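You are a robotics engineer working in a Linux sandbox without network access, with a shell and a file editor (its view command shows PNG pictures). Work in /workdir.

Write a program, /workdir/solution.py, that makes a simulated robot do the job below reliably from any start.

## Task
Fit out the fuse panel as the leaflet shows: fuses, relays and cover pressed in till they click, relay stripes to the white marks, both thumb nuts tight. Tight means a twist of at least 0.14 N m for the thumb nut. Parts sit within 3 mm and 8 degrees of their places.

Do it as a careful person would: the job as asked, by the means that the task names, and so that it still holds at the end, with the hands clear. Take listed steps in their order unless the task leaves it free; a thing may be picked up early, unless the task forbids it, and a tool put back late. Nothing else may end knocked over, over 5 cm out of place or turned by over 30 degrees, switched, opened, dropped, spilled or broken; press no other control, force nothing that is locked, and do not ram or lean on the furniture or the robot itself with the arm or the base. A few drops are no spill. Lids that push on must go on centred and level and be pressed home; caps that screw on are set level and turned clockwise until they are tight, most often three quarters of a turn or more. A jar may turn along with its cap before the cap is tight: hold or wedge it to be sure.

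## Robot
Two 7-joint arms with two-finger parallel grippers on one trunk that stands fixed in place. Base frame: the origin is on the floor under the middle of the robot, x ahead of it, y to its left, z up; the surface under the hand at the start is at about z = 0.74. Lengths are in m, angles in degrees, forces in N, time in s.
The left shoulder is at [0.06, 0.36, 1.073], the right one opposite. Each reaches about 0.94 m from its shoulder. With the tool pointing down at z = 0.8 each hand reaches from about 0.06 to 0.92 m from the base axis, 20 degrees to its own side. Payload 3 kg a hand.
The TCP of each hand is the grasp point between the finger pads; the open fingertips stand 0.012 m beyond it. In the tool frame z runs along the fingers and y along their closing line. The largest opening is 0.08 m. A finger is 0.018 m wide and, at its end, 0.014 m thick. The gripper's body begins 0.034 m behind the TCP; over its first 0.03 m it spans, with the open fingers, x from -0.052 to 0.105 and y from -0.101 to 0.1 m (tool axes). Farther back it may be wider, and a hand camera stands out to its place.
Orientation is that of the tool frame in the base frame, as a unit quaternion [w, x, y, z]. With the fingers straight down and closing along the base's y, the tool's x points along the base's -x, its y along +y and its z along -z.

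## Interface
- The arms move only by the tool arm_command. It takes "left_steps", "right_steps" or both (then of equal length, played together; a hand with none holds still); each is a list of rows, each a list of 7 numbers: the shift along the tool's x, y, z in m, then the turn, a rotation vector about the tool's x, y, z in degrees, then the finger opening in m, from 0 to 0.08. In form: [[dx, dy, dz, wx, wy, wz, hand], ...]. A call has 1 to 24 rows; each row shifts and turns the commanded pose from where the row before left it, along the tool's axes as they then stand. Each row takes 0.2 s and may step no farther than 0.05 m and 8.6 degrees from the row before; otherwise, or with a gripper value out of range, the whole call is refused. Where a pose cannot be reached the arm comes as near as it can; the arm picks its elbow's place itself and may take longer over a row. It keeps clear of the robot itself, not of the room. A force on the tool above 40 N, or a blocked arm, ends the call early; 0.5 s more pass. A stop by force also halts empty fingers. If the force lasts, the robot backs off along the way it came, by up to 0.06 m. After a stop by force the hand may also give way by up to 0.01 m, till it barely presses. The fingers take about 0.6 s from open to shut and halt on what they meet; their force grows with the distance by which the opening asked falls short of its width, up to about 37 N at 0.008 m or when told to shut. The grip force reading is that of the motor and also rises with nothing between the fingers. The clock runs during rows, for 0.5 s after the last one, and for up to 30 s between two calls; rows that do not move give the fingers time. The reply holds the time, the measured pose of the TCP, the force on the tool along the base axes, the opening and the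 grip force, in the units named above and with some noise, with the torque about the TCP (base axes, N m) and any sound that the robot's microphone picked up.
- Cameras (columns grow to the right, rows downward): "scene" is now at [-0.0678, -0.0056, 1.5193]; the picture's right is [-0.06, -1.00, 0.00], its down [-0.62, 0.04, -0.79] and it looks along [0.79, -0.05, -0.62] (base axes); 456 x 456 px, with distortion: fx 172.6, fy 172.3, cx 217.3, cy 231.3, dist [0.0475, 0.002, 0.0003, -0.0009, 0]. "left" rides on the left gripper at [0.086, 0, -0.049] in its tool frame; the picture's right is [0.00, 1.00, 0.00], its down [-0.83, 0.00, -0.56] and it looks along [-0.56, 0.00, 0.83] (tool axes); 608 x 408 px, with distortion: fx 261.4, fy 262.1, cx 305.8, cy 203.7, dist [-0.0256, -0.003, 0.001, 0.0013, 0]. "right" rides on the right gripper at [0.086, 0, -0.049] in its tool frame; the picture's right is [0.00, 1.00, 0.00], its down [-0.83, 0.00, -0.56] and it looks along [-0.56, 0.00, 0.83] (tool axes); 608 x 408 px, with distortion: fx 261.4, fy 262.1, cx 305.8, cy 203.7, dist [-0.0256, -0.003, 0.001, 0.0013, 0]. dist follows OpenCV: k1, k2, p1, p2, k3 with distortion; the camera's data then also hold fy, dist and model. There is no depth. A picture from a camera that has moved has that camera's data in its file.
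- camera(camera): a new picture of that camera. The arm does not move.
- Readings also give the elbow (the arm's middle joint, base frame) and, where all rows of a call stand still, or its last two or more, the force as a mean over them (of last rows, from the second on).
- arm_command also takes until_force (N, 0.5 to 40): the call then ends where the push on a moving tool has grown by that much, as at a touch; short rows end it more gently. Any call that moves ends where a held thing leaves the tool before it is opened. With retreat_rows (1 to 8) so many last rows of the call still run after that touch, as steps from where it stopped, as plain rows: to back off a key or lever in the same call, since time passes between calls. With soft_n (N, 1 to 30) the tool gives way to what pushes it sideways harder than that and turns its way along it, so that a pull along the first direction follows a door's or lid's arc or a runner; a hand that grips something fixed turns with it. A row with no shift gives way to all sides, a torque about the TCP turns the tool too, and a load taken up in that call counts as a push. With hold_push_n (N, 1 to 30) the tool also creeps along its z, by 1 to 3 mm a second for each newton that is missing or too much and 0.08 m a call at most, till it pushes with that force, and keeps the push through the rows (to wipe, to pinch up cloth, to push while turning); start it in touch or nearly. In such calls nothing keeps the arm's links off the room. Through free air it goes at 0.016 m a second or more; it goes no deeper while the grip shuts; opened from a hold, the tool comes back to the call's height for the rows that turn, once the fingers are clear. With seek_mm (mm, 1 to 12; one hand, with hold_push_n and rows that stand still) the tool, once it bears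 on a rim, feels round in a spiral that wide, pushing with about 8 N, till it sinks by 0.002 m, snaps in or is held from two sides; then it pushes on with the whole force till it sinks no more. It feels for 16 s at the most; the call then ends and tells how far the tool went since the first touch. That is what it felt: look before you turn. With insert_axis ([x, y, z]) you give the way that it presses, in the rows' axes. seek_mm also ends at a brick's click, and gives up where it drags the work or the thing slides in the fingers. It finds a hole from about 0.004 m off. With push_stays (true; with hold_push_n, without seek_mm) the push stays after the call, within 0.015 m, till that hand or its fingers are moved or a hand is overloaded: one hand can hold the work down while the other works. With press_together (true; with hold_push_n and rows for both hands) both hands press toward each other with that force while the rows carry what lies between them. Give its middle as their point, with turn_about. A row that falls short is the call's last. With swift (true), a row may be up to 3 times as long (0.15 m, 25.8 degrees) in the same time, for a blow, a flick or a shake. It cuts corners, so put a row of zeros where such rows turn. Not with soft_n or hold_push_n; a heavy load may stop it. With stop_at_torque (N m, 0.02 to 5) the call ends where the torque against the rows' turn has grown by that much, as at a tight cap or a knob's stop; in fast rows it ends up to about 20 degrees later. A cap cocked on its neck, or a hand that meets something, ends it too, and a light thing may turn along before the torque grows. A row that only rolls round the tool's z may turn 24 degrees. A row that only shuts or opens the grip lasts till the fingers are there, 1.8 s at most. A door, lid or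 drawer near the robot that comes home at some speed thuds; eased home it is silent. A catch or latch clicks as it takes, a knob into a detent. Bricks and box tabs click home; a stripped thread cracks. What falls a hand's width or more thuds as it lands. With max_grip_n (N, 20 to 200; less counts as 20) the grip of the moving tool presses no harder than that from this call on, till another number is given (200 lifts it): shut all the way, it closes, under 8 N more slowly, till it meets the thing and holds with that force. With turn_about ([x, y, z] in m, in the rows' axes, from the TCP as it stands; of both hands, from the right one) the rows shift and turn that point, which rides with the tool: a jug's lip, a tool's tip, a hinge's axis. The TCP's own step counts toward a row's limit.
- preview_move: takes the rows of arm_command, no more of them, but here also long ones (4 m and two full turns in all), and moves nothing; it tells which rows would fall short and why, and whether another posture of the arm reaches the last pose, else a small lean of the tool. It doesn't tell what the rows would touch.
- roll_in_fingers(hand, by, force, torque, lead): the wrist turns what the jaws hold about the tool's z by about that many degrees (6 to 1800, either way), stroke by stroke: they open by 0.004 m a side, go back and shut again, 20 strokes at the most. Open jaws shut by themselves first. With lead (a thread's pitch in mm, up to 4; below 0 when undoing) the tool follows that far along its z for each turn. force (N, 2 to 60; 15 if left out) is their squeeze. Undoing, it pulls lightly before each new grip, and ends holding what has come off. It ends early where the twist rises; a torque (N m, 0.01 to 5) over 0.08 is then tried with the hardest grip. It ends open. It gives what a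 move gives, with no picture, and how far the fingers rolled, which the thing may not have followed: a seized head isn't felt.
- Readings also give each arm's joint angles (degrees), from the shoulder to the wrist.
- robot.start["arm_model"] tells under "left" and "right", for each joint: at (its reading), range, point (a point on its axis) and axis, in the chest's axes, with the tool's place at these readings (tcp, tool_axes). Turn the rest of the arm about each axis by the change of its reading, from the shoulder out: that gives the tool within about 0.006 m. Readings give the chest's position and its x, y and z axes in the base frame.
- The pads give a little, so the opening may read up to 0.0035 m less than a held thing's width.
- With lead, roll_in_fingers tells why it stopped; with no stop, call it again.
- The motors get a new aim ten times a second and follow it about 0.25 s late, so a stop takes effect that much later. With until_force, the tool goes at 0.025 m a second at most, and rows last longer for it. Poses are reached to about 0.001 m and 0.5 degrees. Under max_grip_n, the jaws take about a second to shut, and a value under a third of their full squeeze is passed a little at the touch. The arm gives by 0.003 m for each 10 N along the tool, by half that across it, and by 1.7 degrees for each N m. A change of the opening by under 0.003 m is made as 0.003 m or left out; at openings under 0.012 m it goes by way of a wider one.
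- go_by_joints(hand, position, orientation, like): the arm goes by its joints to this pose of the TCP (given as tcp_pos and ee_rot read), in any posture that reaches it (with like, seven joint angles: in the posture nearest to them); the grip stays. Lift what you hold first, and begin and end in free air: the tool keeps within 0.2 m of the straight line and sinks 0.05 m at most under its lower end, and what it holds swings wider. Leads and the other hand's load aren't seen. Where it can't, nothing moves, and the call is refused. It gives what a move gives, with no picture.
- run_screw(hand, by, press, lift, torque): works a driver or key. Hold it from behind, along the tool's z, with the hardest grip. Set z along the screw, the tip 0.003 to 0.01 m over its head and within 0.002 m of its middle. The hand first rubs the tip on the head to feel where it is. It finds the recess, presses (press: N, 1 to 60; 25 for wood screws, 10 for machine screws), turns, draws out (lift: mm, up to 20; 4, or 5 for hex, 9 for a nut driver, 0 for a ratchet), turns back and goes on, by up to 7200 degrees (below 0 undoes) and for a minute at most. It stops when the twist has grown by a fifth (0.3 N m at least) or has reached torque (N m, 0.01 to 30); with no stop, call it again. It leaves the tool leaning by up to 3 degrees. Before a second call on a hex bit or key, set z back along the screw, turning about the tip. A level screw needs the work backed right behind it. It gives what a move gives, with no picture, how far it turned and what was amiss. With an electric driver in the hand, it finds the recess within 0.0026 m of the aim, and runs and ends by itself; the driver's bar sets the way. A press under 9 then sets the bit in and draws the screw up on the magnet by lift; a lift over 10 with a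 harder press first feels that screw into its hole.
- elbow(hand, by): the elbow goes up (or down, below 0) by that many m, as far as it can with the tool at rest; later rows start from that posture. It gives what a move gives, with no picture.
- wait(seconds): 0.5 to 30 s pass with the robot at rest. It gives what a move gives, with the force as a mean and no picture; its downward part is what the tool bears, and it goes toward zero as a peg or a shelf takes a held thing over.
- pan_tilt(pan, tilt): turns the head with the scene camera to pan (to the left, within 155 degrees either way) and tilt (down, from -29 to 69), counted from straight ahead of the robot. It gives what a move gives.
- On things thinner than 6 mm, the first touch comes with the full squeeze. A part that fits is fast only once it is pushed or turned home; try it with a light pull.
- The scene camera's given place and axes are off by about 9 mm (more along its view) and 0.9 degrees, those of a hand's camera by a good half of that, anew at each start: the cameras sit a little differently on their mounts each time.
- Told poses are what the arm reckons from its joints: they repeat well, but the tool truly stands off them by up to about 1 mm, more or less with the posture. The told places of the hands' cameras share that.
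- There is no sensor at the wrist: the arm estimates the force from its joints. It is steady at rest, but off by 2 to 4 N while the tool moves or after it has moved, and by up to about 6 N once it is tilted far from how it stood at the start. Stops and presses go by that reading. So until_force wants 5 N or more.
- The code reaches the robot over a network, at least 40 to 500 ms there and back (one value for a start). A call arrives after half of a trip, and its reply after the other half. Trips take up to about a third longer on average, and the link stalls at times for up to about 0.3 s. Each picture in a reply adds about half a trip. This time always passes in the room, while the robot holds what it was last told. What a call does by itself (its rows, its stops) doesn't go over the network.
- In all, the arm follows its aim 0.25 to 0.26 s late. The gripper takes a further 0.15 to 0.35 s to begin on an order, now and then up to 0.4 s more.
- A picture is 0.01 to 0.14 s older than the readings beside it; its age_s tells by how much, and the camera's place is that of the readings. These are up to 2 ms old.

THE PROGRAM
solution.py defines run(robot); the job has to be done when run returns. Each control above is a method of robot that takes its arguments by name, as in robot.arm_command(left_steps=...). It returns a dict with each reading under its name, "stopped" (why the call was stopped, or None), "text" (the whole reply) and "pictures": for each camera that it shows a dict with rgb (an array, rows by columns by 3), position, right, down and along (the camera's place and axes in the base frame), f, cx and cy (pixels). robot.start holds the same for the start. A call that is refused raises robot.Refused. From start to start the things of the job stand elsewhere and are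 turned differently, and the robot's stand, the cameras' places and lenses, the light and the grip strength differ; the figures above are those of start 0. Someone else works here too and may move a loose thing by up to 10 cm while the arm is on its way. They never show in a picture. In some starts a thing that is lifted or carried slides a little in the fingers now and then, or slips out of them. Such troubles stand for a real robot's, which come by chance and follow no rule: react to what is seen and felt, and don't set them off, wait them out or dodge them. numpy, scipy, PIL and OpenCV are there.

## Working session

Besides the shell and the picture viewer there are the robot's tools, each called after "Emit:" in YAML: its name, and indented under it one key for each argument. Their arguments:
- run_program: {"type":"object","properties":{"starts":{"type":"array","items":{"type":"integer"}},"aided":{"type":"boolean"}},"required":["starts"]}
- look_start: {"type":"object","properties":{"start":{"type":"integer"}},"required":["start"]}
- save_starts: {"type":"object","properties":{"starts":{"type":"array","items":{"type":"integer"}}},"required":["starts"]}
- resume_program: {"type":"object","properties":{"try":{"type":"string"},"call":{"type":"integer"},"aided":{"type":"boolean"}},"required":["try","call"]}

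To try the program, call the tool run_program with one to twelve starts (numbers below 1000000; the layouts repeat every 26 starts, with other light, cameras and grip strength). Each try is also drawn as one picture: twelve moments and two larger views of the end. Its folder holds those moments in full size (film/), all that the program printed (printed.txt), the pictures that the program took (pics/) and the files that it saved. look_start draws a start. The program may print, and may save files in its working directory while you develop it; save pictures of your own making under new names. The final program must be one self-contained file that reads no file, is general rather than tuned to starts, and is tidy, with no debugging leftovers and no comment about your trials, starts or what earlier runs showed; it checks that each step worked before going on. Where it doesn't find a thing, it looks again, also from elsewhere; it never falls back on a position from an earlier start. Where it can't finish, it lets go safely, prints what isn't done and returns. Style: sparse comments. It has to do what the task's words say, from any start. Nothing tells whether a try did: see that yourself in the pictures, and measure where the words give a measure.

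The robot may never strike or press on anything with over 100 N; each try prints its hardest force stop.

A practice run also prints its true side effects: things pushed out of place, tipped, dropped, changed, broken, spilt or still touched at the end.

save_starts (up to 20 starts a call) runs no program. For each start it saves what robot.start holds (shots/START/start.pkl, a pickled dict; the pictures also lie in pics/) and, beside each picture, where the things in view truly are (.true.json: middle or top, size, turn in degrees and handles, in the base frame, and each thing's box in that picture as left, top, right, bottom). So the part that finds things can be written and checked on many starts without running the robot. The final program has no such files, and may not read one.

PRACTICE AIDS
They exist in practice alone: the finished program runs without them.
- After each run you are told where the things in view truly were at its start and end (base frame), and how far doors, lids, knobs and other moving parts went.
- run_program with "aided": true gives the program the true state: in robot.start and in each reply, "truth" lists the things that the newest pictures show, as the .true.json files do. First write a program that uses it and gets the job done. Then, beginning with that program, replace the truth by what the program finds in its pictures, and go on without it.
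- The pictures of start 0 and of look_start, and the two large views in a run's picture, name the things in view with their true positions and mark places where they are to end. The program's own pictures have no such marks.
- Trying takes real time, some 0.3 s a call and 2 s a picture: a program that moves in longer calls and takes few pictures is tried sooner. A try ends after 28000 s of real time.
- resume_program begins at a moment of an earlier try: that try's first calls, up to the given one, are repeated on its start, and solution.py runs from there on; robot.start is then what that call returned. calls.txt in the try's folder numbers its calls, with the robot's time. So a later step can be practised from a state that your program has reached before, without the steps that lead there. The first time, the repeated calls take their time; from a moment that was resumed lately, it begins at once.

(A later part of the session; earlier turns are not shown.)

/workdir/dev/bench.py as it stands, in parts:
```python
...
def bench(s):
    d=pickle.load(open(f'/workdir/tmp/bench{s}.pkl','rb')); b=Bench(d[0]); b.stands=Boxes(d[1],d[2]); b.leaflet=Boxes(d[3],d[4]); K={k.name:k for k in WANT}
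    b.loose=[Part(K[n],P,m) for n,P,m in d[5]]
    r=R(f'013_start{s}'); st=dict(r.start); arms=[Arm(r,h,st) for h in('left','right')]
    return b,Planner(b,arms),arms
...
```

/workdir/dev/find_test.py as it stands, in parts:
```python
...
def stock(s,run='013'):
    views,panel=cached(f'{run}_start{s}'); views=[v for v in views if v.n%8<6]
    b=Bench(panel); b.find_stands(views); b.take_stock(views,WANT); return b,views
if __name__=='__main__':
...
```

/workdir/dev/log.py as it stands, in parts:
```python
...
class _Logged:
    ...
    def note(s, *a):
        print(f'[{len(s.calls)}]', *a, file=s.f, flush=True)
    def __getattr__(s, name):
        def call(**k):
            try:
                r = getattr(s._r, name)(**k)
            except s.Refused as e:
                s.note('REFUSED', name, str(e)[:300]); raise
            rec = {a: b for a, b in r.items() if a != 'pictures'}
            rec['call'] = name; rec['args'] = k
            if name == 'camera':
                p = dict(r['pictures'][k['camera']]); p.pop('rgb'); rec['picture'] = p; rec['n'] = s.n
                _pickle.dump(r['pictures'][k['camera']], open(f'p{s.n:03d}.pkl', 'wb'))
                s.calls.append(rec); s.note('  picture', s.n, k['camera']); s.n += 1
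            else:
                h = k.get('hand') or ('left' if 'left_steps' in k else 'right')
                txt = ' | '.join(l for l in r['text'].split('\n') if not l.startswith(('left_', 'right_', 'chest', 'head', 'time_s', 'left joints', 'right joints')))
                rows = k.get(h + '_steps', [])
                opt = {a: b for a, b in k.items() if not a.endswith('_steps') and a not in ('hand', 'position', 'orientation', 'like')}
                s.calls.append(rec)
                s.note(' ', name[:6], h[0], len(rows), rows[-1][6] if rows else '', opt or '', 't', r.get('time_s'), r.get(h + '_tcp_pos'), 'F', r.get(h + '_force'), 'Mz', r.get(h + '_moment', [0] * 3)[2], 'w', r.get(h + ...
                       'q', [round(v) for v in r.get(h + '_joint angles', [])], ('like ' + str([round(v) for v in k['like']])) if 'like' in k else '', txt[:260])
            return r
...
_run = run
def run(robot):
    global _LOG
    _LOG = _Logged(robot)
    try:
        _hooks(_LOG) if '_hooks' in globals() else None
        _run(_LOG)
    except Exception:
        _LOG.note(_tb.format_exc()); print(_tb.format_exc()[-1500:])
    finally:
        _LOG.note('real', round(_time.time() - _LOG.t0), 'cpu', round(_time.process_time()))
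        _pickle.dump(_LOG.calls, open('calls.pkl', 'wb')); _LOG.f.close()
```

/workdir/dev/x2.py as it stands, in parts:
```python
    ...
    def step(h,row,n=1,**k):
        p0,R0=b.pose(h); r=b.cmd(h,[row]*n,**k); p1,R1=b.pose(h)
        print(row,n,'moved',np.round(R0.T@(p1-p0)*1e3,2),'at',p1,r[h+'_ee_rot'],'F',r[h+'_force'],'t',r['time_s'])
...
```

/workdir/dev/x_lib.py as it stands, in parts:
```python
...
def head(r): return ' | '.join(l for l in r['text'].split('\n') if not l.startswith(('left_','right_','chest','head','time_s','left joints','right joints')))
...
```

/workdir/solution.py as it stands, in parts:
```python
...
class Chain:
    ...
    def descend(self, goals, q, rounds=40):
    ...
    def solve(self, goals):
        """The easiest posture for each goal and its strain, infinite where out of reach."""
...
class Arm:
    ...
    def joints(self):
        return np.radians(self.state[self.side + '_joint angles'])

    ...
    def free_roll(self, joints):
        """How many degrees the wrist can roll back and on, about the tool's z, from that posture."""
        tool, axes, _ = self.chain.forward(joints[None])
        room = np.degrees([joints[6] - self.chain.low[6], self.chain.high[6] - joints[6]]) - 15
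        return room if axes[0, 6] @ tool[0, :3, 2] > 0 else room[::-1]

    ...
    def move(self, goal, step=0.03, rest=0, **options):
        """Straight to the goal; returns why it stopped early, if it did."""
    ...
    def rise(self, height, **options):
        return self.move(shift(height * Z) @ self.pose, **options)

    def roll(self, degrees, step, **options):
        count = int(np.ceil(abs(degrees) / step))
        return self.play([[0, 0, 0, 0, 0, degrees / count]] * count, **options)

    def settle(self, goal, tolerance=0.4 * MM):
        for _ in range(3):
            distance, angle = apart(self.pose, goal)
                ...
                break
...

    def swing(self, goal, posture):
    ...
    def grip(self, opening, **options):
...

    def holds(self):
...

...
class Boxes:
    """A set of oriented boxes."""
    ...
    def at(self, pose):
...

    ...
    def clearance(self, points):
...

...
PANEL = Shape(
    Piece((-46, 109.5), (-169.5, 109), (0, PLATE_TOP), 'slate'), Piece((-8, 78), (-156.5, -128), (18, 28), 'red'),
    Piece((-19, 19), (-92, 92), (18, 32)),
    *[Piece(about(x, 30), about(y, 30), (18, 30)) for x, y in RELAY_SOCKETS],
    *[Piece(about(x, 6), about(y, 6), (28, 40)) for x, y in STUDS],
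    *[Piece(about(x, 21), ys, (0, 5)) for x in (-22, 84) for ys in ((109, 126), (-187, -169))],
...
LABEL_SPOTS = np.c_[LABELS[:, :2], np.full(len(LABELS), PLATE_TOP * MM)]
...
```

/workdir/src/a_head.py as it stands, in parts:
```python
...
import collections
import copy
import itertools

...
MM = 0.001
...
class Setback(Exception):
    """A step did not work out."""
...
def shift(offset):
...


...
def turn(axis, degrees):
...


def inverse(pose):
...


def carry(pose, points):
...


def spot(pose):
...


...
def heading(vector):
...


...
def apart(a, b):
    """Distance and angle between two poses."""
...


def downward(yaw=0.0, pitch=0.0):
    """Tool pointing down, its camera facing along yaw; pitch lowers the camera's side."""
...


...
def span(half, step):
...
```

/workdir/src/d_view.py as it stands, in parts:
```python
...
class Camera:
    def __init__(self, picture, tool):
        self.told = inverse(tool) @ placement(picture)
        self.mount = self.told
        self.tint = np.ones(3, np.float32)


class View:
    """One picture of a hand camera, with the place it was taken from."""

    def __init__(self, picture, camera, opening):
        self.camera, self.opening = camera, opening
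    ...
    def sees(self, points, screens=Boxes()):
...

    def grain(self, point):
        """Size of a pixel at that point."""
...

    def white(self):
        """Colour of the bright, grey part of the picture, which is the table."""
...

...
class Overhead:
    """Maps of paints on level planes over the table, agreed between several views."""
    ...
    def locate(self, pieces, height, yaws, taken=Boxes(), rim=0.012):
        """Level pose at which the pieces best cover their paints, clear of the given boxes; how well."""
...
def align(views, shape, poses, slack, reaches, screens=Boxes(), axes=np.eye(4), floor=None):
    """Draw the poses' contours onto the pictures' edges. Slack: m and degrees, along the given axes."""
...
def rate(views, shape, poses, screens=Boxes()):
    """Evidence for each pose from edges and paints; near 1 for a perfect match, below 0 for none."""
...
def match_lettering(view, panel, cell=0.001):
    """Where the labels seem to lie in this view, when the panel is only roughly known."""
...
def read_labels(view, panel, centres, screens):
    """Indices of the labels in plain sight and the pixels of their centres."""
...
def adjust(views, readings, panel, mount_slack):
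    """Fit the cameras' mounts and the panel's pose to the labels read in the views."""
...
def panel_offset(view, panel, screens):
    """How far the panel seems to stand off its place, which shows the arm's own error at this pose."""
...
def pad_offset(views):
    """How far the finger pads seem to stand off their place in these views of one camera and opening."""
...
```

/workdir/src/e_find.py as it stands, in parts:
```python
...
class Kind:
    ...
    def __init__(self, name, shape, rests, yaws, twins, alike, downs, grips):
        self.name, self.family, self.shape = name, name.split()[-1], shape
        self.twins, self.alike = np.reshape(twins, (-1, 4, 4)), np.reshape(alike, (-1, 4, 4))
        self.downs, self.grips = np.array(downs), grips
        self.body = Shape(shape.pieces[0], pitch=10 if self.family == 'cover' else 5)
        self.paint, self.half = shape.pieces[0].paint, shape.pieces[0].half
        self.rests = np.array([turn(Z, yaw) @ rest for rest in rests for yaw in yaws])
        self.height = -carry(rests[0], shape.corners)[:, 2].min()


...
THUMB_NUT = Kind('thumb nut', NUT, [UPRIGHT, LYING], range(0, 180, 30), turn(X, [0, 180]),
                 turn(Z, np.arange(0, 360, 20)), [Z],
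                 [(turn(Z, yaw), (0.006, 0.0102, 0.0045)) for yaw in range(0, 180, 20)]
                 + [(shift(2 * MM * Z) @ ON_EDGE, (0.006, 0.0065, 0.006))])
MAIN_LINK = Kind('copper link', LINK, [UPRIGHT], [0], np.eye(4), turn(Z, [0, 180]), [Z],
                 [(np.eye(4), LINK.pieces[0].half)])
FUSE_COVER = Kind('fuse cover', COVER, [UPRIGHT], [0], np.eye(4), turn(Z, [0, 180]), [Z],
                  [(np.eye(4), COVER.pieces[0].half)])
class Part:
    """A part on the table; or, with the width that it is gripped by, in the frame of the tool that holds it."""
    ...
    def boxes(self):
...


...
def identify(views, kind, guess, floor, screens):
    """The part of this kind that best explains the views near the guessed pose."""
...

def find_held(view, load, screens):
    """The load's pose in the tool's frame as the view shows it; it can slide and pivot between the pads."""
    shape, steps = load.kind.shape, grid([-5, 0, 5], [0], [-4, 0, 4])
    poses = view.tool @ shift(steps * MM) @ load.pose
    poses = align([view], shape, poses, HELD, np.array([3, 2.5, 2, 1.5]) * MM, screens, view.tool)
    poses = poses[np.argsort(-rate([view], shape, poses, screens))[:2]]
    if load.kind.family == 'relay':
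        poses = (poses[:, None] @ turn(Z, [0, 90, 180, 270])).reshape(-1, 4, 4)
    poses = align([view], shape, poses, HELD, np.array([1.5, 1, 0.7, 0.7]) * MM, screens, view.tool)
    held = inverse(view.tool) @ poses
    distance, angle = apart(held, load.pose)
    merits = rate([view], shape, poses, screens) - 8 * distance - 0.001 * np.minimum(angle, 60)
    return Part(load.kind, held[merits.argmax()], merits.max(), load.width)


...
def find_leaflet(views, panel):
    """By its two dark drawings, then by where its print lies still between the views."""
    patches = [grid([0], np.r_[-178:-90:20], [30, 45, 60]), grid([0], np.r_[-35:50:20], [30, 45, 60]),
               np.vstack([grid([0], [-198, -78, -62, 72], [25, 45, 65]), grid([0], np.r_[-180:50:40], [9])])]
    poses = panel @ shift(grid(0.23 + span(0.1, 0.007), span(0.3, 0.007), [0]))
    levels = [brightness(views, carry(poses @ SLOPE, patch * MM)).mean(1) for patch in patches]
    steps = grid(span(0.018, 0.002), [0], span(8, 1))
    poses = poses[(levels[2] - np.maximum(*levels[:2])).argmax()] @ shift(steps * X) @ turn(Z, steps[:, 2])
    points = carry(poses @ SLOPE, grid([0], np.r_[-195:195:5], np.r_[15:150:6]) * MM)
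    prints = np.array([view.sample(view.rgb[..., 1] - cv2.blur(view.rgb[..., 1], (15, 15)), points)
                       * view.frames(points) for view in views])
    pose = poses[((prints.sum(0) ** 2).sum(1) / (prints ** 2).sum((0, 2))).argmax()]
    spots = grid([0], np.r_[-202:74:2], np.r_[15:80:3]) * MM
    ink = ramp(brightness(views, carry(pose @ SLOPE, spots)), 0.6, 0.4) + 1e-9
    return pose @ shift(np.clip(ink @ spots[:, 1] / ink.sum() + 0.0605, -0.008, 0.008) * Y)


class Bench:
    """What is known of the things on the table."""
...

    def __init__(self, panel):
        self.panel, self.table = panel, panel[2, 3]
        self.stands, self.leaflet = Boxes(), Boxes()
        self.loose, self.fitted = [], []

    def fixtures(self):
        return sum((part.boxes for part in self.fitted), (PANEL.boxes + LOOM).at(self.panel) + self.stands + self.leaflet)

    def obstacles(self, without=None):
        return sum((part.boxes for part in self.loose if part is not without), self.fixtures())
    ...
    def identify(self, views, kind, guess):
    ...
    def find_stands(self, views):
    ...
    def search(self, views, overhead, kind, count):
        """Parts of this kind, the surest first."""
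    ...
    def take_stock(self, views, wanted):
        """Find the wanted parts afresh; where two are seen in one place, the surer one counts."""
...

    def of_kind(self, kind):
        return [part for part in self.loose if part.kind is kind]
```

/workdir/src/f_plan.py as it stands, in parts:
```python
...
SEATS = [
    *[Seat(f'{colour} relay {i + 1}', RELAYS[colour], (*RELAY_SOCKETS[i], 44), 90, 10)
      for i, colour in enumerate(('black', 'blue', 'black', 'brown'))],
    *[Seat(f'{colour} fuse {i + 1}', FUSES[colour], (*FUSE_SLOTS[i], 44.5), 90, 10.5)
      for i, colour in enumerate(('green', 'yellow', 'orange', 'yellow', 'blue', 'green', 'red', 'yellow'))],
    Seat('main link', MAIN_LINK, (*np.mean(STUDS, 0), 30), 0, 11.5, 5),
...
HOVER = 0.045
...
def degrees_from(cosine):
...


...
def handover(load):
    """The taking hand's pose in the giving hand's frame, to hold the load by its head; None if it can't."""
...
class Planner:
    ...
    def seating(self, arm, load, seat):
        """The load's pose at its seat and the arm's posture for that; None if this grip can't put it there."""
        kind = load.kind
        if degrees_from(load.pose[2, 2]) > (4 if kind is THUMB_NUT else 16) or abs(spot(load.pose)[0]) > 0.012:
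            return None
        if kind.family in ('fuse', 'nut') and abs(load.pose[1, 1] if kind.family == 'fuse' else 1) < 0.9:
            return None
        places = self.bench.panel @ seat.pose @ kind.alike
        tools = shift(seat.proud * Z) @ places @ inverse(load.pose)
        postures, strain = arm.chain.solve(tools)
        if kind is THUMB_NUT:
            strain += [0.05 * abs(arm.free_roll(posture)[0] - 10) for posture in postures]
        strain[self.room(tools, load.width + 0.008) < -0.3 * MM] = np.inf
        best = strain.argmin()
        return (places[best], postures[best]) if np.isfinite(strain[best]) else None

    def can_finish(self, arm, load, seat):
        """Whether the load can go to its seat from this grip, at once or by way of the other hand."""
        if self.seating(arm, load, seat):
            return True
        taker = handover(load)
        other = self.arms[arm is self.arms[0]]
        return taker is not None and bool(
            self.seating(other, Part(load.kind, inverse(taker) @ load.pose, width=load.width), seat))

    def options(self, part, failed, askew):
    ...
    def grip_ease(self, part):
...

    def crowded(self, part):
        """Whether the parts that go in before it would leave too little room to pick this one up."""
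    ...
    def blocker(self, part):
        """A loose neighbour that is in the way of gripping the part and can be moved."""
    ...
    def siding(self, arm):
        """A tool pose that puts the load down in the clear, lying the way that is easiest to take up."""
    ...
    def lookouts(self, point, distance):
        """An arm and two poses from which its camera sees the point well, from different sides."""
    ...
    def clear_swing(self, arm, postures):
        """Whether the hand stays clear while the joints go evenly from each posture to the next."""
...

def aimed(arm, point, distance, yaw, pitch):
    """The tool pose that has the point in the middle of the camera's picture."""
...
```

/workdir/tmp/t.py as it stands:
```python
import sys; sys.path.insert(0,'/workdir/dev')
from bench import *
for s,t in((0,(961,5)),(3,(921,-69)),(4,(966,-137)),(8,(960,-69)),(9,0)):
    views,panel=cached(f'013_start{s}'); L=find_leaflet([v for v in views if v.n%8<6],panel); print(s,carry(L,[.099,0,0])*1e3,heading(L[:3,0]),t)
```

```bash
cd /workdir && sed -i 's/+ 0.0605, -0.008/+ 0.0685, -0.008/' src/e_find.py && python3 tmp/t.py
cat > src/g_job.py <<'E'


# ---------------------------------------------------------------- the job

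TABLE = 0.74
CRUISE = 0.88
MEETING = np.array([0.48, 0, 0.87])
# Camera shots for the left arm, mirrored for the right: x, y, distance, yaw, pitch.
WIDE_SHOTS = [[(0.54, 0.14, 0.36, 0, -20), (0.62, 0.42, 0.36, 0, -20), (0.76, 0.27, 0.33, -90, -25)],
              [(0.42, 0.12, 0.32, -40, -15), (0.50, 0.45, 0.34, 30, -15), (0.80, 0.42, 0.32, -20, -10)],
              [(0.40, 0.30, 0.34, -90, -25), (0.66, 0.55, 0.34, 60, -15), (0.78, 0.10, 0.32, -70, -20)]]
PANEL_SHOTS = [(0.26, -100, 8), (0.28, -150, -30), (0.26, 10, 8)]
NUDGES = np.array([(0, 0, 0), (0, 0, 0), (1.2, 0, 0), (-1.2, 0, 0), (0, 1.2, 0), (0, -1.2, 0)]) * MM


class Job:
    def __init__(self, robot):
        state = dict(robot.start)
        self.arms = [Arm(robot, side, state) for side in ('left', 'right')]
        self.bench = Bench(None, TABLE)
        self.planner = Planner(self.bench, self.arms)
        self.todo, self.failed_grips, self.surveys = list(SEATS), [], 0

    def other(self, arm):
        return self.arms[arm is self.arms[0]]

    # -------- moving

    def travel(self, arm, goal):
        """Through free air, by way of greater heights and the parking place if need be."""
        def lifted(pose, level):
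            return shift(max(level - spot(pose)[2], 0) * Z) @ pose

        distance, angle = apart(arm.pose, goal)
        if distance < 0.03 and angle < 12:
            return self.go(arm, goal)
        for start, end, detour in ((0, 0, 0), (CRUISE, 0, 0), (0, CRUISE, 0), (CRUISE, CRUISE, 0),
                                   (CRUISE, CRUISE + 0.06, 0), (CRUISE, CRUISE, 1), (CRUISE + 0.06, CRUISE + 0.06, 1)):
            first, stops = lifted(arm.pose, start), [self.parking(arm)] * detour + [lifted(goal, end)]
            postures, strain = arm.chain.solve(np.array(stops))
            setting_out = arm.chain.descend(first[None], arm.joints[None], 8)[0]
            if np.isfinite(strain).all() and self.planner.clear_swing(arm, np.vstack([setting_out, postures])):
                self.go(arm, first)
                if all(arm.swing(stop, posture) for stop, posture in zip(stops, postures)):
                    return self.go(arm, goal)
                self.check_load(arm)
        raise Setback('no free way for the arm')

    def go(self, arm, goal):
        stopped = apart(arm.pose, goal)[0] > 2 * MM and arm.move(goal)
        self.check_load(arm)
        if stopped:
            raise Setback('the hand met something on its way')

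    def check_load(self, arm):
        if arm.load and not arm.holds():
            self.bench.loose.append(Part(arm.load.kind, shift([*spot(arm.pose)[:2], self.bench.table])))
            arm.load = None
            raise Setback('it slipped out of the fingers')

    @staticmethod
    def parking(arm):
        return shift([0.42, 0.42 * arm.sign, 1.02]) @ downward()

    def park(self, arm):
        if apart(arm.pose, self.parking(arm))[0] > 0.01:
            self.travel(arm, self.parking(arm))

    def bring(self, arm, goal):
        self.park(self.other(arm))
        self.travel(arm, goal)

    # -------- looking

    def shoot(self, shots):
        """Pictures from those of the shots (point, distance, yaw, pitch) that the arms can get to."""
        views = []
        for arm in self.arms:
            for point, distance, yaw, pitch in shots(arm.sign):
                with contextlib.suppress(Setback):
                    self.bring(arm, aimed(arm, np.array(point), distance, yaw * arm.sign, pitch))
                    views.append(arm.look())
        return views

    def survey(self):
        """Look the table over, from other places each time, and take stock."""
        bench, shots = self.bench, WIDE_SHOTS[self.surveys % len(WIDE_SHOTS)]
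        self.surveys += 1
        if bench.panel is not None and shots is not WIDE_SHOTS[0]:
            shots = shots + WIDE_SHOTS[0]
        for arm in self.arms:
            arm.grip(0.08)
        views = self.shoot(lambda side: [((x, y * side, TABLE), *rest) for x, y, *rest in shots])
        panel = bench.panel
        if panel is None:
            for arm in self.arms:
                arm.camera.balance(views)
            panel, clarity = Overhead(views, TABLE, 0.005).locate(PANEL.pieces[:2], 0, span(40, 2.5))
            if clarity < 0.3:
                raise Setback('the panel was not found')
        views += self.shoot(lambda side: [(carry(panel, [0.05, -0.03, 0.02]), *shot) for shot in PANEL_SHOTS])
        if bench.panel is None:
            bench.panel = calibrate(views, panel)
            bench.table = bench.panel[2, 3]
        bench.find_stands(views)
        bench.take_stock(views, [seat.kind for seat in self.todo])

    def inspect(self, part):
        """A close look from two sides; the part as it is found there or nearby, else None."""
        bench, kind = self.bench, part.kind
        bench.loose.remove(part)
        for _ in range(3):
            distance = 0.25 if kind is FUSE_COVER or part.merit == 0 else 0.175
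            arm, poses = self.planner.lookouts(spot(part.pose), distance)
            views = []
            for pose in poses:
                self.bring(arm, pose)
                if arm.width < 0.07:
                    arm.grip(0.08)
                views.append(arm.look())
            seen = bench.identify(views, kind, part.pose)
            if seen.merit < kind.sure or bench.known(seen):
                overhead = Overhead(views, bench.table, centre=spot(part.pose), half=(0.2, 0.2))
                seen = max((thing for thing in bench.search(views, overhead, kind, 1) if not bench.known(thing)),
                           key=lambda thing: thing.merit, default=seen)
                if seen.merit < kind.sure or bench.known(seen):
                    return None
            if part.merit and apart(seen.pose, part.pose)[0] < 0.025:
                bench.loose.append(seen)
                return seen
            part = seen

    def find(self, kind):
        for surveys in range(4):
            for part in sorted(self.bench.of_kind(kind), key=lambda part: -part.merit):
                with contextlib.suppress(Setback):
                    if seen := self.inspect(part):
                        return seen
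            if surveys < 3:
                self.survey()
        raise LookupError

    def measure(self, arm):
        """See how the load sits in the fingers."""
        view = arm.look()
        self.check_load(arm)
        seen = find_held(view, arm.load, Boxes())
        if seen.merit > 0.1:
            arm.load = seen
        return view

    # -------- handling

    def pick(self, part, seat=None):
        bench = self.bench
        grasp = self.planner.grasp(part, seat, self.failed_grips)
        if grasp is None:
            raise Setback('there is no room to grip it')
        arm, tool = grasp.arm, grasp.tool
        self.failed_grips.append(tool)
        self.bring(arm, tool @ shift(-HOVER * Z))
        arm.grip(grasp.opening)
        seen = follow(arm.look(), part, bench.fixtures())
        if seen is None:
            raise Setback('it has moved')
        tool = shift(spot(seen.pose) - spot(part.pose)) @ tool
        self.go(arm, tool @ shift(-0.025 * Z))
        if not arm.move(tool, step=0.004, until_force=8):
            arm.move(tool)
        if apart(arm.pose, tool)[0] > 4 * MM:
            self.go(arm, tool @ shift(-HOVER * Z))
            raise Setback('the fingers met something on their way down')
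        held = shift((spot(inverse(arm.pose) @ tool)) * [1, 0, 1]) @ grasp.load.pose
        arm.grip(0, max_grip_n=200)
        if not 0.6 * grasp.load.width < arm.width < grasp.load.width + 5 * MM:
            arm.grip(grasp.opening)
            self.go(arm, tool @ shift(-HOVER * Z))
            raise Setback('the jaws missed it')
        bench.loose.remove(part)
        arm.load = Part(part.kind, held, width=arm.width + MM)
        self.go(arm, shift(0.035 * Z) @ arm.pose @ shift(-0.02 * Z))
        self.failed_grips.pop()
        return arm

    def release(self, arm, clearance, height=0.05):
        width, arm.load = arm.load.width, None
        arm.grip(width + clearance)
        arm.rise(height)

    def lay_down(self, arm):
        tool = self.planner.siding(arm)
        self.bring(arm, shift(0.05 * Z) @ tool)
        self.go(arm, shift(0.012 * Z) @ tool)
        arm.move(tool, step=0.003, until_force=7)
        part = Part(arm.load.kind, arm.pose @ arm.load.pose, Bench.SURE)
        self.bench.loose.append(part)
        self.release(arm, 0.02)
        return part

    def hand_over(self, giver):
        """The two hands meet in a V with the load at its foot; the other one takes the head."""
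        taker, relative = self.other(giver), handover(giver.load)
        spread = degrees_from(relative[2, 2])
        stance = turn(X, -giver.sign * (spread / 2 - 4)) @ downward(-90 * giver.sign)
        self.bring(giver, shift(MEETING + (spread - 98) * 0.8 * MM * Z) @ stance)
        self.measure(giver)
        relative = handover(giver.load)
        if relative is None:
            return giver
        goal, load = giver.pose @ relative, giver.load
        taker.grip(load.width + 0.018)
        self.travel(taker, goal @ shift(-0.07 * Z))
        try:
            self.go(taker, goal @ shift(-0.018 * Z))
            taker.move(goal, step=0.004, until_force=8)
            self.check_load(giver)
            if apart(taker.pose, goal)[0] > 3 * MM:
                raise Setback('the hands did not meet')
            held = inverse(taker.pose) @ giver.pose @ load.pose
            taker.grip(0, max_grip_n=200)
            if abs(taker.width + MM - load.width) > 4 * MM:
                raise Setback('the other hand missed it')
        except Setback:
            taker.grip(load.width + 0.018)
            taker.move(goal @ shift(-0.08 * Z))
            raise
        held[1, 3] = 0
        giver.load, taker.load = None, Part(load.kind, held, width=taker.width + MM)
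        giver.grip(load.width + 0.016)
        giver.move(giver.pose @ shift(-0.08 * Z))
        self.park(giver)
        self.measure(taker)
        return taker

    # -------- fitting

    def offer(self, arm, seat, within):
        """Lower the load onto its seat till it touches within that height of home; the tool's pose at home."""
        bench = self.bench
        for nudge in NUDGES:
            seating = self.planner.seating(arm, arm.load, seat)
            if seating is None:
                raise Setback('it sits badly in the fingers')
            self.bring(arm, shift((seat.entry + 0.014) * Z) @ seating @ inverse(arm.load.pose))
            view = self.measure(arm)
            offset = panel_offset(view, bench.panel, bench.fixtures() + arm.load.boxes.at(view.tool))
            if apart(seating, shift(spot(seating) - spot(arm.pose @ arm.load.pose)) @ arm.pose @ arm.load.pose)[1] > 15:
                continue
            home = shift(offset + nudge) @ seating @ inverse(arm.load.pose)
            arm.settle(shift((seat.entry + 0.004) * Z) @ home)
            arm.move(shift(-MM * Z) @ home, step=0.003, until_force=7)
            self.check_load(arm)
            if spot(arm.pose)[2] - spot(home)[2] < within:
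                return home
            arm.rise(0.015)
        raise Setback('it did not go onto its seat')

    @staticmethod
    def push(arm, force):
        """Press straight down with that force; the height at which the hand ends."""
        arm.rise(-0.004 - 0.7 * MM * force, step=0.002, until_force=force)
        return spot(arm.pose)[2]

    def prod(self, arm, seat, force):
        """Press on the part with shut fingertips; how far it stands over its place."""
        top = self.bench.panel @ seat.pose @ shift(-seat.kind.half[2] * Z)
        tool = shift(spot(top) + 0.012 * Z) @ downward(heading(-arm.pose[:3, 0]))
        arm.grip(0)
        self.go(arm, shift((seat.proud + 0.014) * Z) @ tool)
        arm.move(shift(-0.02 * Z) @ tool, step=0.003, until_force=force)
        height = spot(arm.pose)[2] - spot(tool)[2]
        arm.rise(0.05)
        return height

    def press_in(self, arm, seat):
        clicks = arm.clicks
        self.offer(arm, seat, 8 * MM)
        for force in (20, 28, 35):
            if arm.clicks == clicks:
                self.push(arm, force)
        self.release(arm, 0.009)
        if arm.clicks == clicks and self.prod(arm, seat, 35) > 1.5 * MM and arm.clicks == clicks:
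            raise Setback('it did not click')

    def lay_link(self, arm, seat):
        self.offer(arm, seat, 8.5 * MM)
        self.release(arm, 0.012, 0.035)
        if abs(self.prod(arm, seat, 8)) > 1.8 * MM:
            raise Setback('it does not lie flat on its studs')

    def start_thread(self, arm, seat):
        """Turn the nut onto its stud, and try it with a light pull; where the stud's axis is."""
        for _ in range(3):
            self.offer(arm, seat, 9.5 * MM)
            centre = spot(arm.load.pose)
            axis = carry(arm.pose, centre)
            arm.roll(min(arm.free_roll(arm.joints)[1], 270), 12, hold_push_n=5, turn_about=(centre * [1, 1, 0]).tolist())
            self.check_load(arm)
            start = arm.pose
            arm.rise(0.009, step=0.002, until_force=7)
            if spot(arm.pose)[2] - spot(start)[2] < 5 * MM:
                return axis
        raise Setback('the thread did not take')

    def screw_on(self, arm, seat):
        axis = self.start_thread(arm, seat)
        width, arm.load = arm.load.width, None
        centre = np.r_[axis[:2], spot(self.bench.panel @ seat.pose)[2] + 7 * MM]
        snug = False
        for _ in range(14):
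            arm.grip(width + 0.008)
            arm.roll(-min(arm.free_roll(arm.joints)[0], 280), 22)
            arm.settle(shift(centre) @ downward(heading(-arm.pose[:3, 0])))
            arm.grip(0, max_grip_n=200 if snug else 26)
            if abs(arm.width + MM - width) > 4 * MM:
                break
            if not snug:
                snug = arm.roll(min(arm.free_roll(arm.joints)[1], 280), 14, stop_at_torque=0.22)
            elif arm.roll(60, 2.5, stop_at_torque=0.25):
                arm.grip(width + 0.008)
                arm.rise(0.04)
                if abs(self.prod(arm, seat, 7)) < 2 * MM:
                    return
                snug = False
            else:
                snug = False
        arm.grip(width + 0.008)
        raise Setback('it did not screw down tight')

    def fit(self, seat):
        planner, part = self.planner, self.find(seat.kind)
        if planner.grip_ease(part) < 0 and (blocker := planner.blocker(part)):
            self.put_aside(blocker)
            return False
        arm = self.pick(part, seat)
        if not planner.seating(arm, arm.load, seat) and planner.can_finish(arm, arm.load, seat):
            arm = self.hand_over(arm)
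        if not planner.seating(arm, arm.load, seat):
            self.lay_down(arm)
            return False
        {MAIN_LINK: self.lay_link, THUMB_NUT: self.screw_on}.get(seat.kind, self.press_in)(arm, seat)
        return True

    def put_aside(self, part):
        if part := self.inspect(part):
            self.lay_down(self.pick(part))

    def stand_down(self):
        """Put down what is held and take the hands away."""
        for arm in sorted(self.arms, key=lambda arm: arm.load is not None):
            with contextlib.suppress(Setback):
                self.check_load(arm)
                if arm.load:
                    self.lay_down(arm)
            with contextlib.suppress(Setback):
                self.park(arm)

    def persist(self, step, attempts):
        """Try the step till it reports success."""
        for _ in range(attempts):
            try:
                if step() is not False:
                    return True
            except Setback:
                self.stand_down()
        return False

    def carry_out(self):
        if not self.persist(self.survey, 3):
            return
        for part in list(self.bench.loose):
            if part in self.bench.loose and self.planner.crowded(part):
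                self.persist(lambda: self.put_aside(part), 1)
        while self.todo and self.persist(lambda: self.fit(self.todo[0]), 10):
            seat = self.todo.pop(0)
            self.bench.fitted.append(Part(seat.kind, self.bench.panel @ seat.pose))
            self.failed_grips = []


def run(robot):
    job = Job(robot)
    with contextlib.suppress(LookupError):
        job.carry_out()
    job.stand_down()
    print('Not done: ' + ', '.join(seat.name for seat in job.todo) if job.todo else 'The panel is fitted out.')
E
python3 - <<'E'
p='src/a_head.py'; s=open(p).read()
s=s.replace("import copy\n","import contextlib\nimport copy\n")
open(p,'w').write(s)
p='src/f_plan.py'; s=open(p).read()
s=s.replace("return (places[best], postures[best]) if np.isfinite(strain[best]) else None","return shift(np.zeros(3)) @ places[best] if np.isfinite(strain[best]) else None")
s=s.replace("shift(np.zeros(3)) @ places[best]","places[best]")
s=s.replace("The load's pose at its seat and the arm's posture for that; None","The load's pose at its seat, turned to suit the arm; None")
s=s.replace("        if self.seating(arm, load, seat):\n","        if self.seating(arm, load, seat) is not None:\n")
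s=s.replace('''        return taker is not None and bool(
            self.seating(other, Part(load.kind, inverse(taker) @ load.pose, width=load.width), seat))
''','''        return taker is not None and self.seating(
            other, Part(load.kind, inverse(taker) @ load.pose, width=load.width), seat) is not None
''')
s=s.replace("""        if kind.family in ('fuse', 'nut') and abs(load.pose[1, 1] if kind.family == 'fuse' else 1) < 0.9:""","""        if kind.family == 'fuse' and abs(load.pose[1, 1]) < 0.9:""")
open(p,'w').write(s)
p='src/g_job.py'; s=open(p).read()
s=s.replace("if not planner.seating(arm, arm.load, seat) and planner","if planner.seating(arm, arm.load, seat) is None and planner")
s=s.replace("if not planner.seating(arm, arm.load, seat):","if planner.seating(arm, arm.load, seat) is None:")
open(p,'w').write(s)
p='src/d_view.py'; s=open(p).read()
s=s.replace('''        self.tint = np.ones(3, np.float32)
''','''        self.tint = np.ones(3, np.float32)

    def balance(self, views):
        whites = np.array([view.white() for view in views if view.camera is self]).reshape(-1, 3)
        if len(whites):
            self.tint = np.median(whites / whites.mean(1, keepdims=True), 0).astype(np.float32)
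''')
s+='''

def calibrate(views, panel):
    """Set the cameras' mounts by the panel's lettering and the finger pads; the panel's exact pose."""
    near = [view for view in views
            if view.sees(carry(panel, LABEL_SPOTS)).sum() >= 6 and view.grain(spot(panel)) < 1.45 * MM]
    readings = [read_labels(view, panel, match_lettering(view, panel), Boxes()) for view in near]
    if sum(len(index) for index, _ in readings) < 20:
        raise Setback("the panel's lettering could not be read")
    panel, _ = adjust(near, readings, panel, 0.008)
    for mount_slack in (0.008, 1e-4):
        readings = [read_labels(view, panel, LABEL_SPOTS, PANEL.boxes.at(panel)) for view in near]
        panel, miss = adjust(near, readings, panel, mount_slack)
        for camera in {view.camera for view in near if mount_slack > MM}:
            camera.mount = shift(-pad_offset([view for view in views if view.camera is camera])) @ camera.mount
    if miss > 0.3 or len({view.camera for view, (index, _) in zip(near, readings) if len(index) >= 5}) < 2:
        for view in views:
            view.camera.mount = view.camera.told
        raise Setback('the cameras could not be calibrated')
    return panel
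'''
open(p,'w').write(s)
p='src/e_find.py'; s=open(p).read()
s=s.replace('''    def __init__(self, panel):
        self.panel, self.table = panel, panel[2, 3]
''','''    def __init__(self, panel, table):
        self.panel, self.table = panel, table
''')
s=s.replace('''    def fixtures(self):
''','''    def fixtures(self):
        if self.panel is None:
            return Boxes()
''')
s=s.replace('''    def of_kind(''','''    def known(self, part):
        return any(other.boxes.clearance(spot(part.pose)) < 3 * MM for other in self.loose if other.merit > self.SURE)

    def of_kind(''')
s=s.replace('''        self.height = -carry''','''        self.sure = 0.45 if self.family == 'fuse' else 0.3
        self.height = -carry''')
s=s.replace('''def find_held(''','''def follow(view, part, screens):
    """The part as one more view shows it, at the height it is known to have; None if it has left its place."""
    shape, screens = part.kind.shape, screens.near(spot(part.pose), 0.12)
    pose = align([view], shape, part.pose, [0.002, 0.002, 0.0003, 1, 1, 2], np.array([2.5, 2, 1.5, 1]) * MM, screens)
    merit = rate([view], shape, pose, screens)[0]
    shown = view.sees(carry(part.pose, shape.face_points), screens).mean()
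    return Part(part.kind, pose[0], merit) if merit > 0.3 * part.merit * shown - 0.05 else None


def find_held(''')
open(p,'w').write(s)
E
sed -i 's/b=Bench(panel)/b=Bench(panel,panel[2,3])/' dev/find_test.py; sed -i 's/b=Bench(d\[0\])/b=Bench(d[0],d[0][2,3])/' dev/bench.py
cat > dev/hooks.py <<'E'

def _hooks(log):
    import functools, sys
    g = globals(); log.views = []; log.events = []
    def fmt(v):
        if isinstance(v, Part):
            p = v.pose; return f"<{v.kind.name} m{v.merit:.2f} {np.round(spot(p)*1e3,1).tolist()} z{np.round(p[:3,2],2).tolist()} x{np.round(p[:3,0],2).tolist()} w{v.width*1e3:.1f}>"
        if isinstance(v, Grasp): return f"G(s{v.score:.1f} {v.arm.side} {fmt(v.tool)} open{v.opening*1e3:.0f} {fmt(v.load)})"
        if isinstance(v, Arm): return v.side
        if isinstance(v, (Seat, Kind)): return v.name
        if isinstance(v, np.ndarray) and v.shape == (4, 4): return f"T({np.round(spot(v)*1e3,1).tolist()} yaw{heading(-v[:3,0]):.0f} tilt{degrees_from(-v[2,2]):.0f})"
        if isinstance(v, np.ndarray) and v.size == 3: return str(np.round(v*1e3,2).tolist())
        if isinstance(v, (float, np.floating)): return f'{v:.4f}'
        if isinstance(v, (bool, np.bool_, int, str, type(None))): return str(v)
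        return ''
    def wrap(owner, name, enter=False):
        f = owner[name] if isinstance(owner, dict) else owner.__dict__[name]
        static = isinstance(f, staticmethod); f = f.__func__ if static else f
        def w(*a, **k):
            args = ' '.join(filter(None, map(fmt, a)))
            if enter: log.note('>>', name, args)
            n = log.n; t = _time.process_time()
            try: r = f(*a, **k)
            except Setback as e:
                if not hasattr(e, 'seen'):
                    e.seen = 1; log.note('!! SETBACK in', name, args, ':', e); log.events.append(f"{log.job.todo[0].name if log.job.todo else ''}@{len(log.calls)} {name}: {e}")
                raise
            if not enter or r is not None: log.note('<<', name, '' if enter else args, '=', fmt(r))
            if name in ('find_held', 'follow') and r is not None: log.views.append((name, a[0].n, a[0].pose, a[0].opening, r.kind.name, a[0].tool @ r.pose if name == 'find_held' else r.pose, r.merit, a[1].pose))
            if name == 'inspect' and r is not None:
                for v in log.last[-2:]: log.views.append((name, v.n, v.pose, v.opening, r.kind.name, r.pose, r.merit, a[1].pose))
            if name in ('survey', 'fit'): dump()
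            if name == 'survey': log.note('   stock', *[fmt(p) + '\n' for p in log.job.bench.loose])
            if name == 'lay_down': log.events.append('lay')
            if name == 'survey' and log.job.surveys > 1: log.events.append('survey')
            return r
        if isinstance(owner, dict): owner[name] = w
        else: setattr(owner, name, staticmethod(w) if static else w)
    def dump():
        j = log.job; b = j.bench
        log.states.append(dict(call=len(log.calls), panel=b.panel, stands=(b.stands.poses, b.stands.halves), leaflet=(b.leaflet.poses, b.leaflet.halves), loose=[(p.kind.name, p.pose, p.merit) for p in b.loose], todo=len(j.todo), mounts={a.side: (a.camera.told, a.camera.mount, a.camera.tint) for a in j.arms}))
        _pickle.dump((log.states, log.views), open('dev.pkl', 'wb'))
    log.states = []; log.last = []; log.dump = dump
    for n in 'survey inspect pick lay_down hand_over offer press_in lay_link start_thread screw_on fit put_aside stand_down prod'.split(): wrap(Job, n, True)
    for n in ('find_held', 'follow', 'panel_offset', 'calibrate'): wrap(g, n)
    wrap(Bench, 'identify') if 0 else None
    wrap(Job, 'push')
    grasp = Planner.grasp
    def grasp2(s, part, seat=None, failed=None):
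        r = grasp(s, part, seat, failed or ())
        if failed is not None: log.note('   grasp', fmt(r))
        return r
    Planner.grasp = grasp2
    look = Arm.look
    def look2(s):
        v = look(s); v.n = log.n - 1; log.last = log.last[-2:] + [v]; return v
    Arm.look = look2
    init = Job.__init__
    def init2(s, robot): log.job = s; init(s, robot)
    Job.__init__ = init2
    def finish():
        j = log.job; dump(); print('EV', '; '.join(log.events)[:900])
        if j.bench.panel is not None:
            a = j.arms[1]
            for d, yaw, pitch in ((0.2, 0, 0), (0.2, 110, -15)):
                j.bring(a, aimed(a, carry(j.bench.panel, [.03, -.03, .04]), d + .03, yaw, pitch)); a.grip(.08); a.look()
            j.park(a)
    log.finish = finish
E
python3 - <<'E'
p='dev/log.py'; s=open(p).read()
s=s.replace("        _run(_LOG)\n","        _run(_LOG)\n        _LOG.finish() if '_hooks' in globals() else None\n")
s=s.replace("print(_tb.format_exc()[-1500:])","print(_tb.format_exc()[-900:]); _LOG.dump() if '_hooks' in globals() else None")
s=s.replace("'left joints', 'right joints')","'left joints', 'right joints', 'stops so far')").replace("txt[:260]","txt.replace('the commanded pose now lies on the row','').replace('the force on the tool changed by as much as was asked','FORCE')[:200]")
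open(p,'w').write(s)
E
echo 'cd /workdir; cat src/*.py dev/hooks.py dev/log.py > solution.py; python3 -m pyflakes solution.py 2>/dev/null | head; python3 -c "import solution"' > dev/build.sh; sh dev/build.sh
```

```text
0 [960.     2.72 739.24] 1.8974715761349294 (961, 5)
3 [919.21 -70.09 740.12] -0.07232556591802783 (921, -69)
4 [ 963.57 -139.76  739.72] -1.2329779201034925 (966, -137)
8 [958.8 -70.  740.2] -0.6060883792910499 (960, -69)
9 [951.49  41.64 740.23] -1.8767996185358704 0
```

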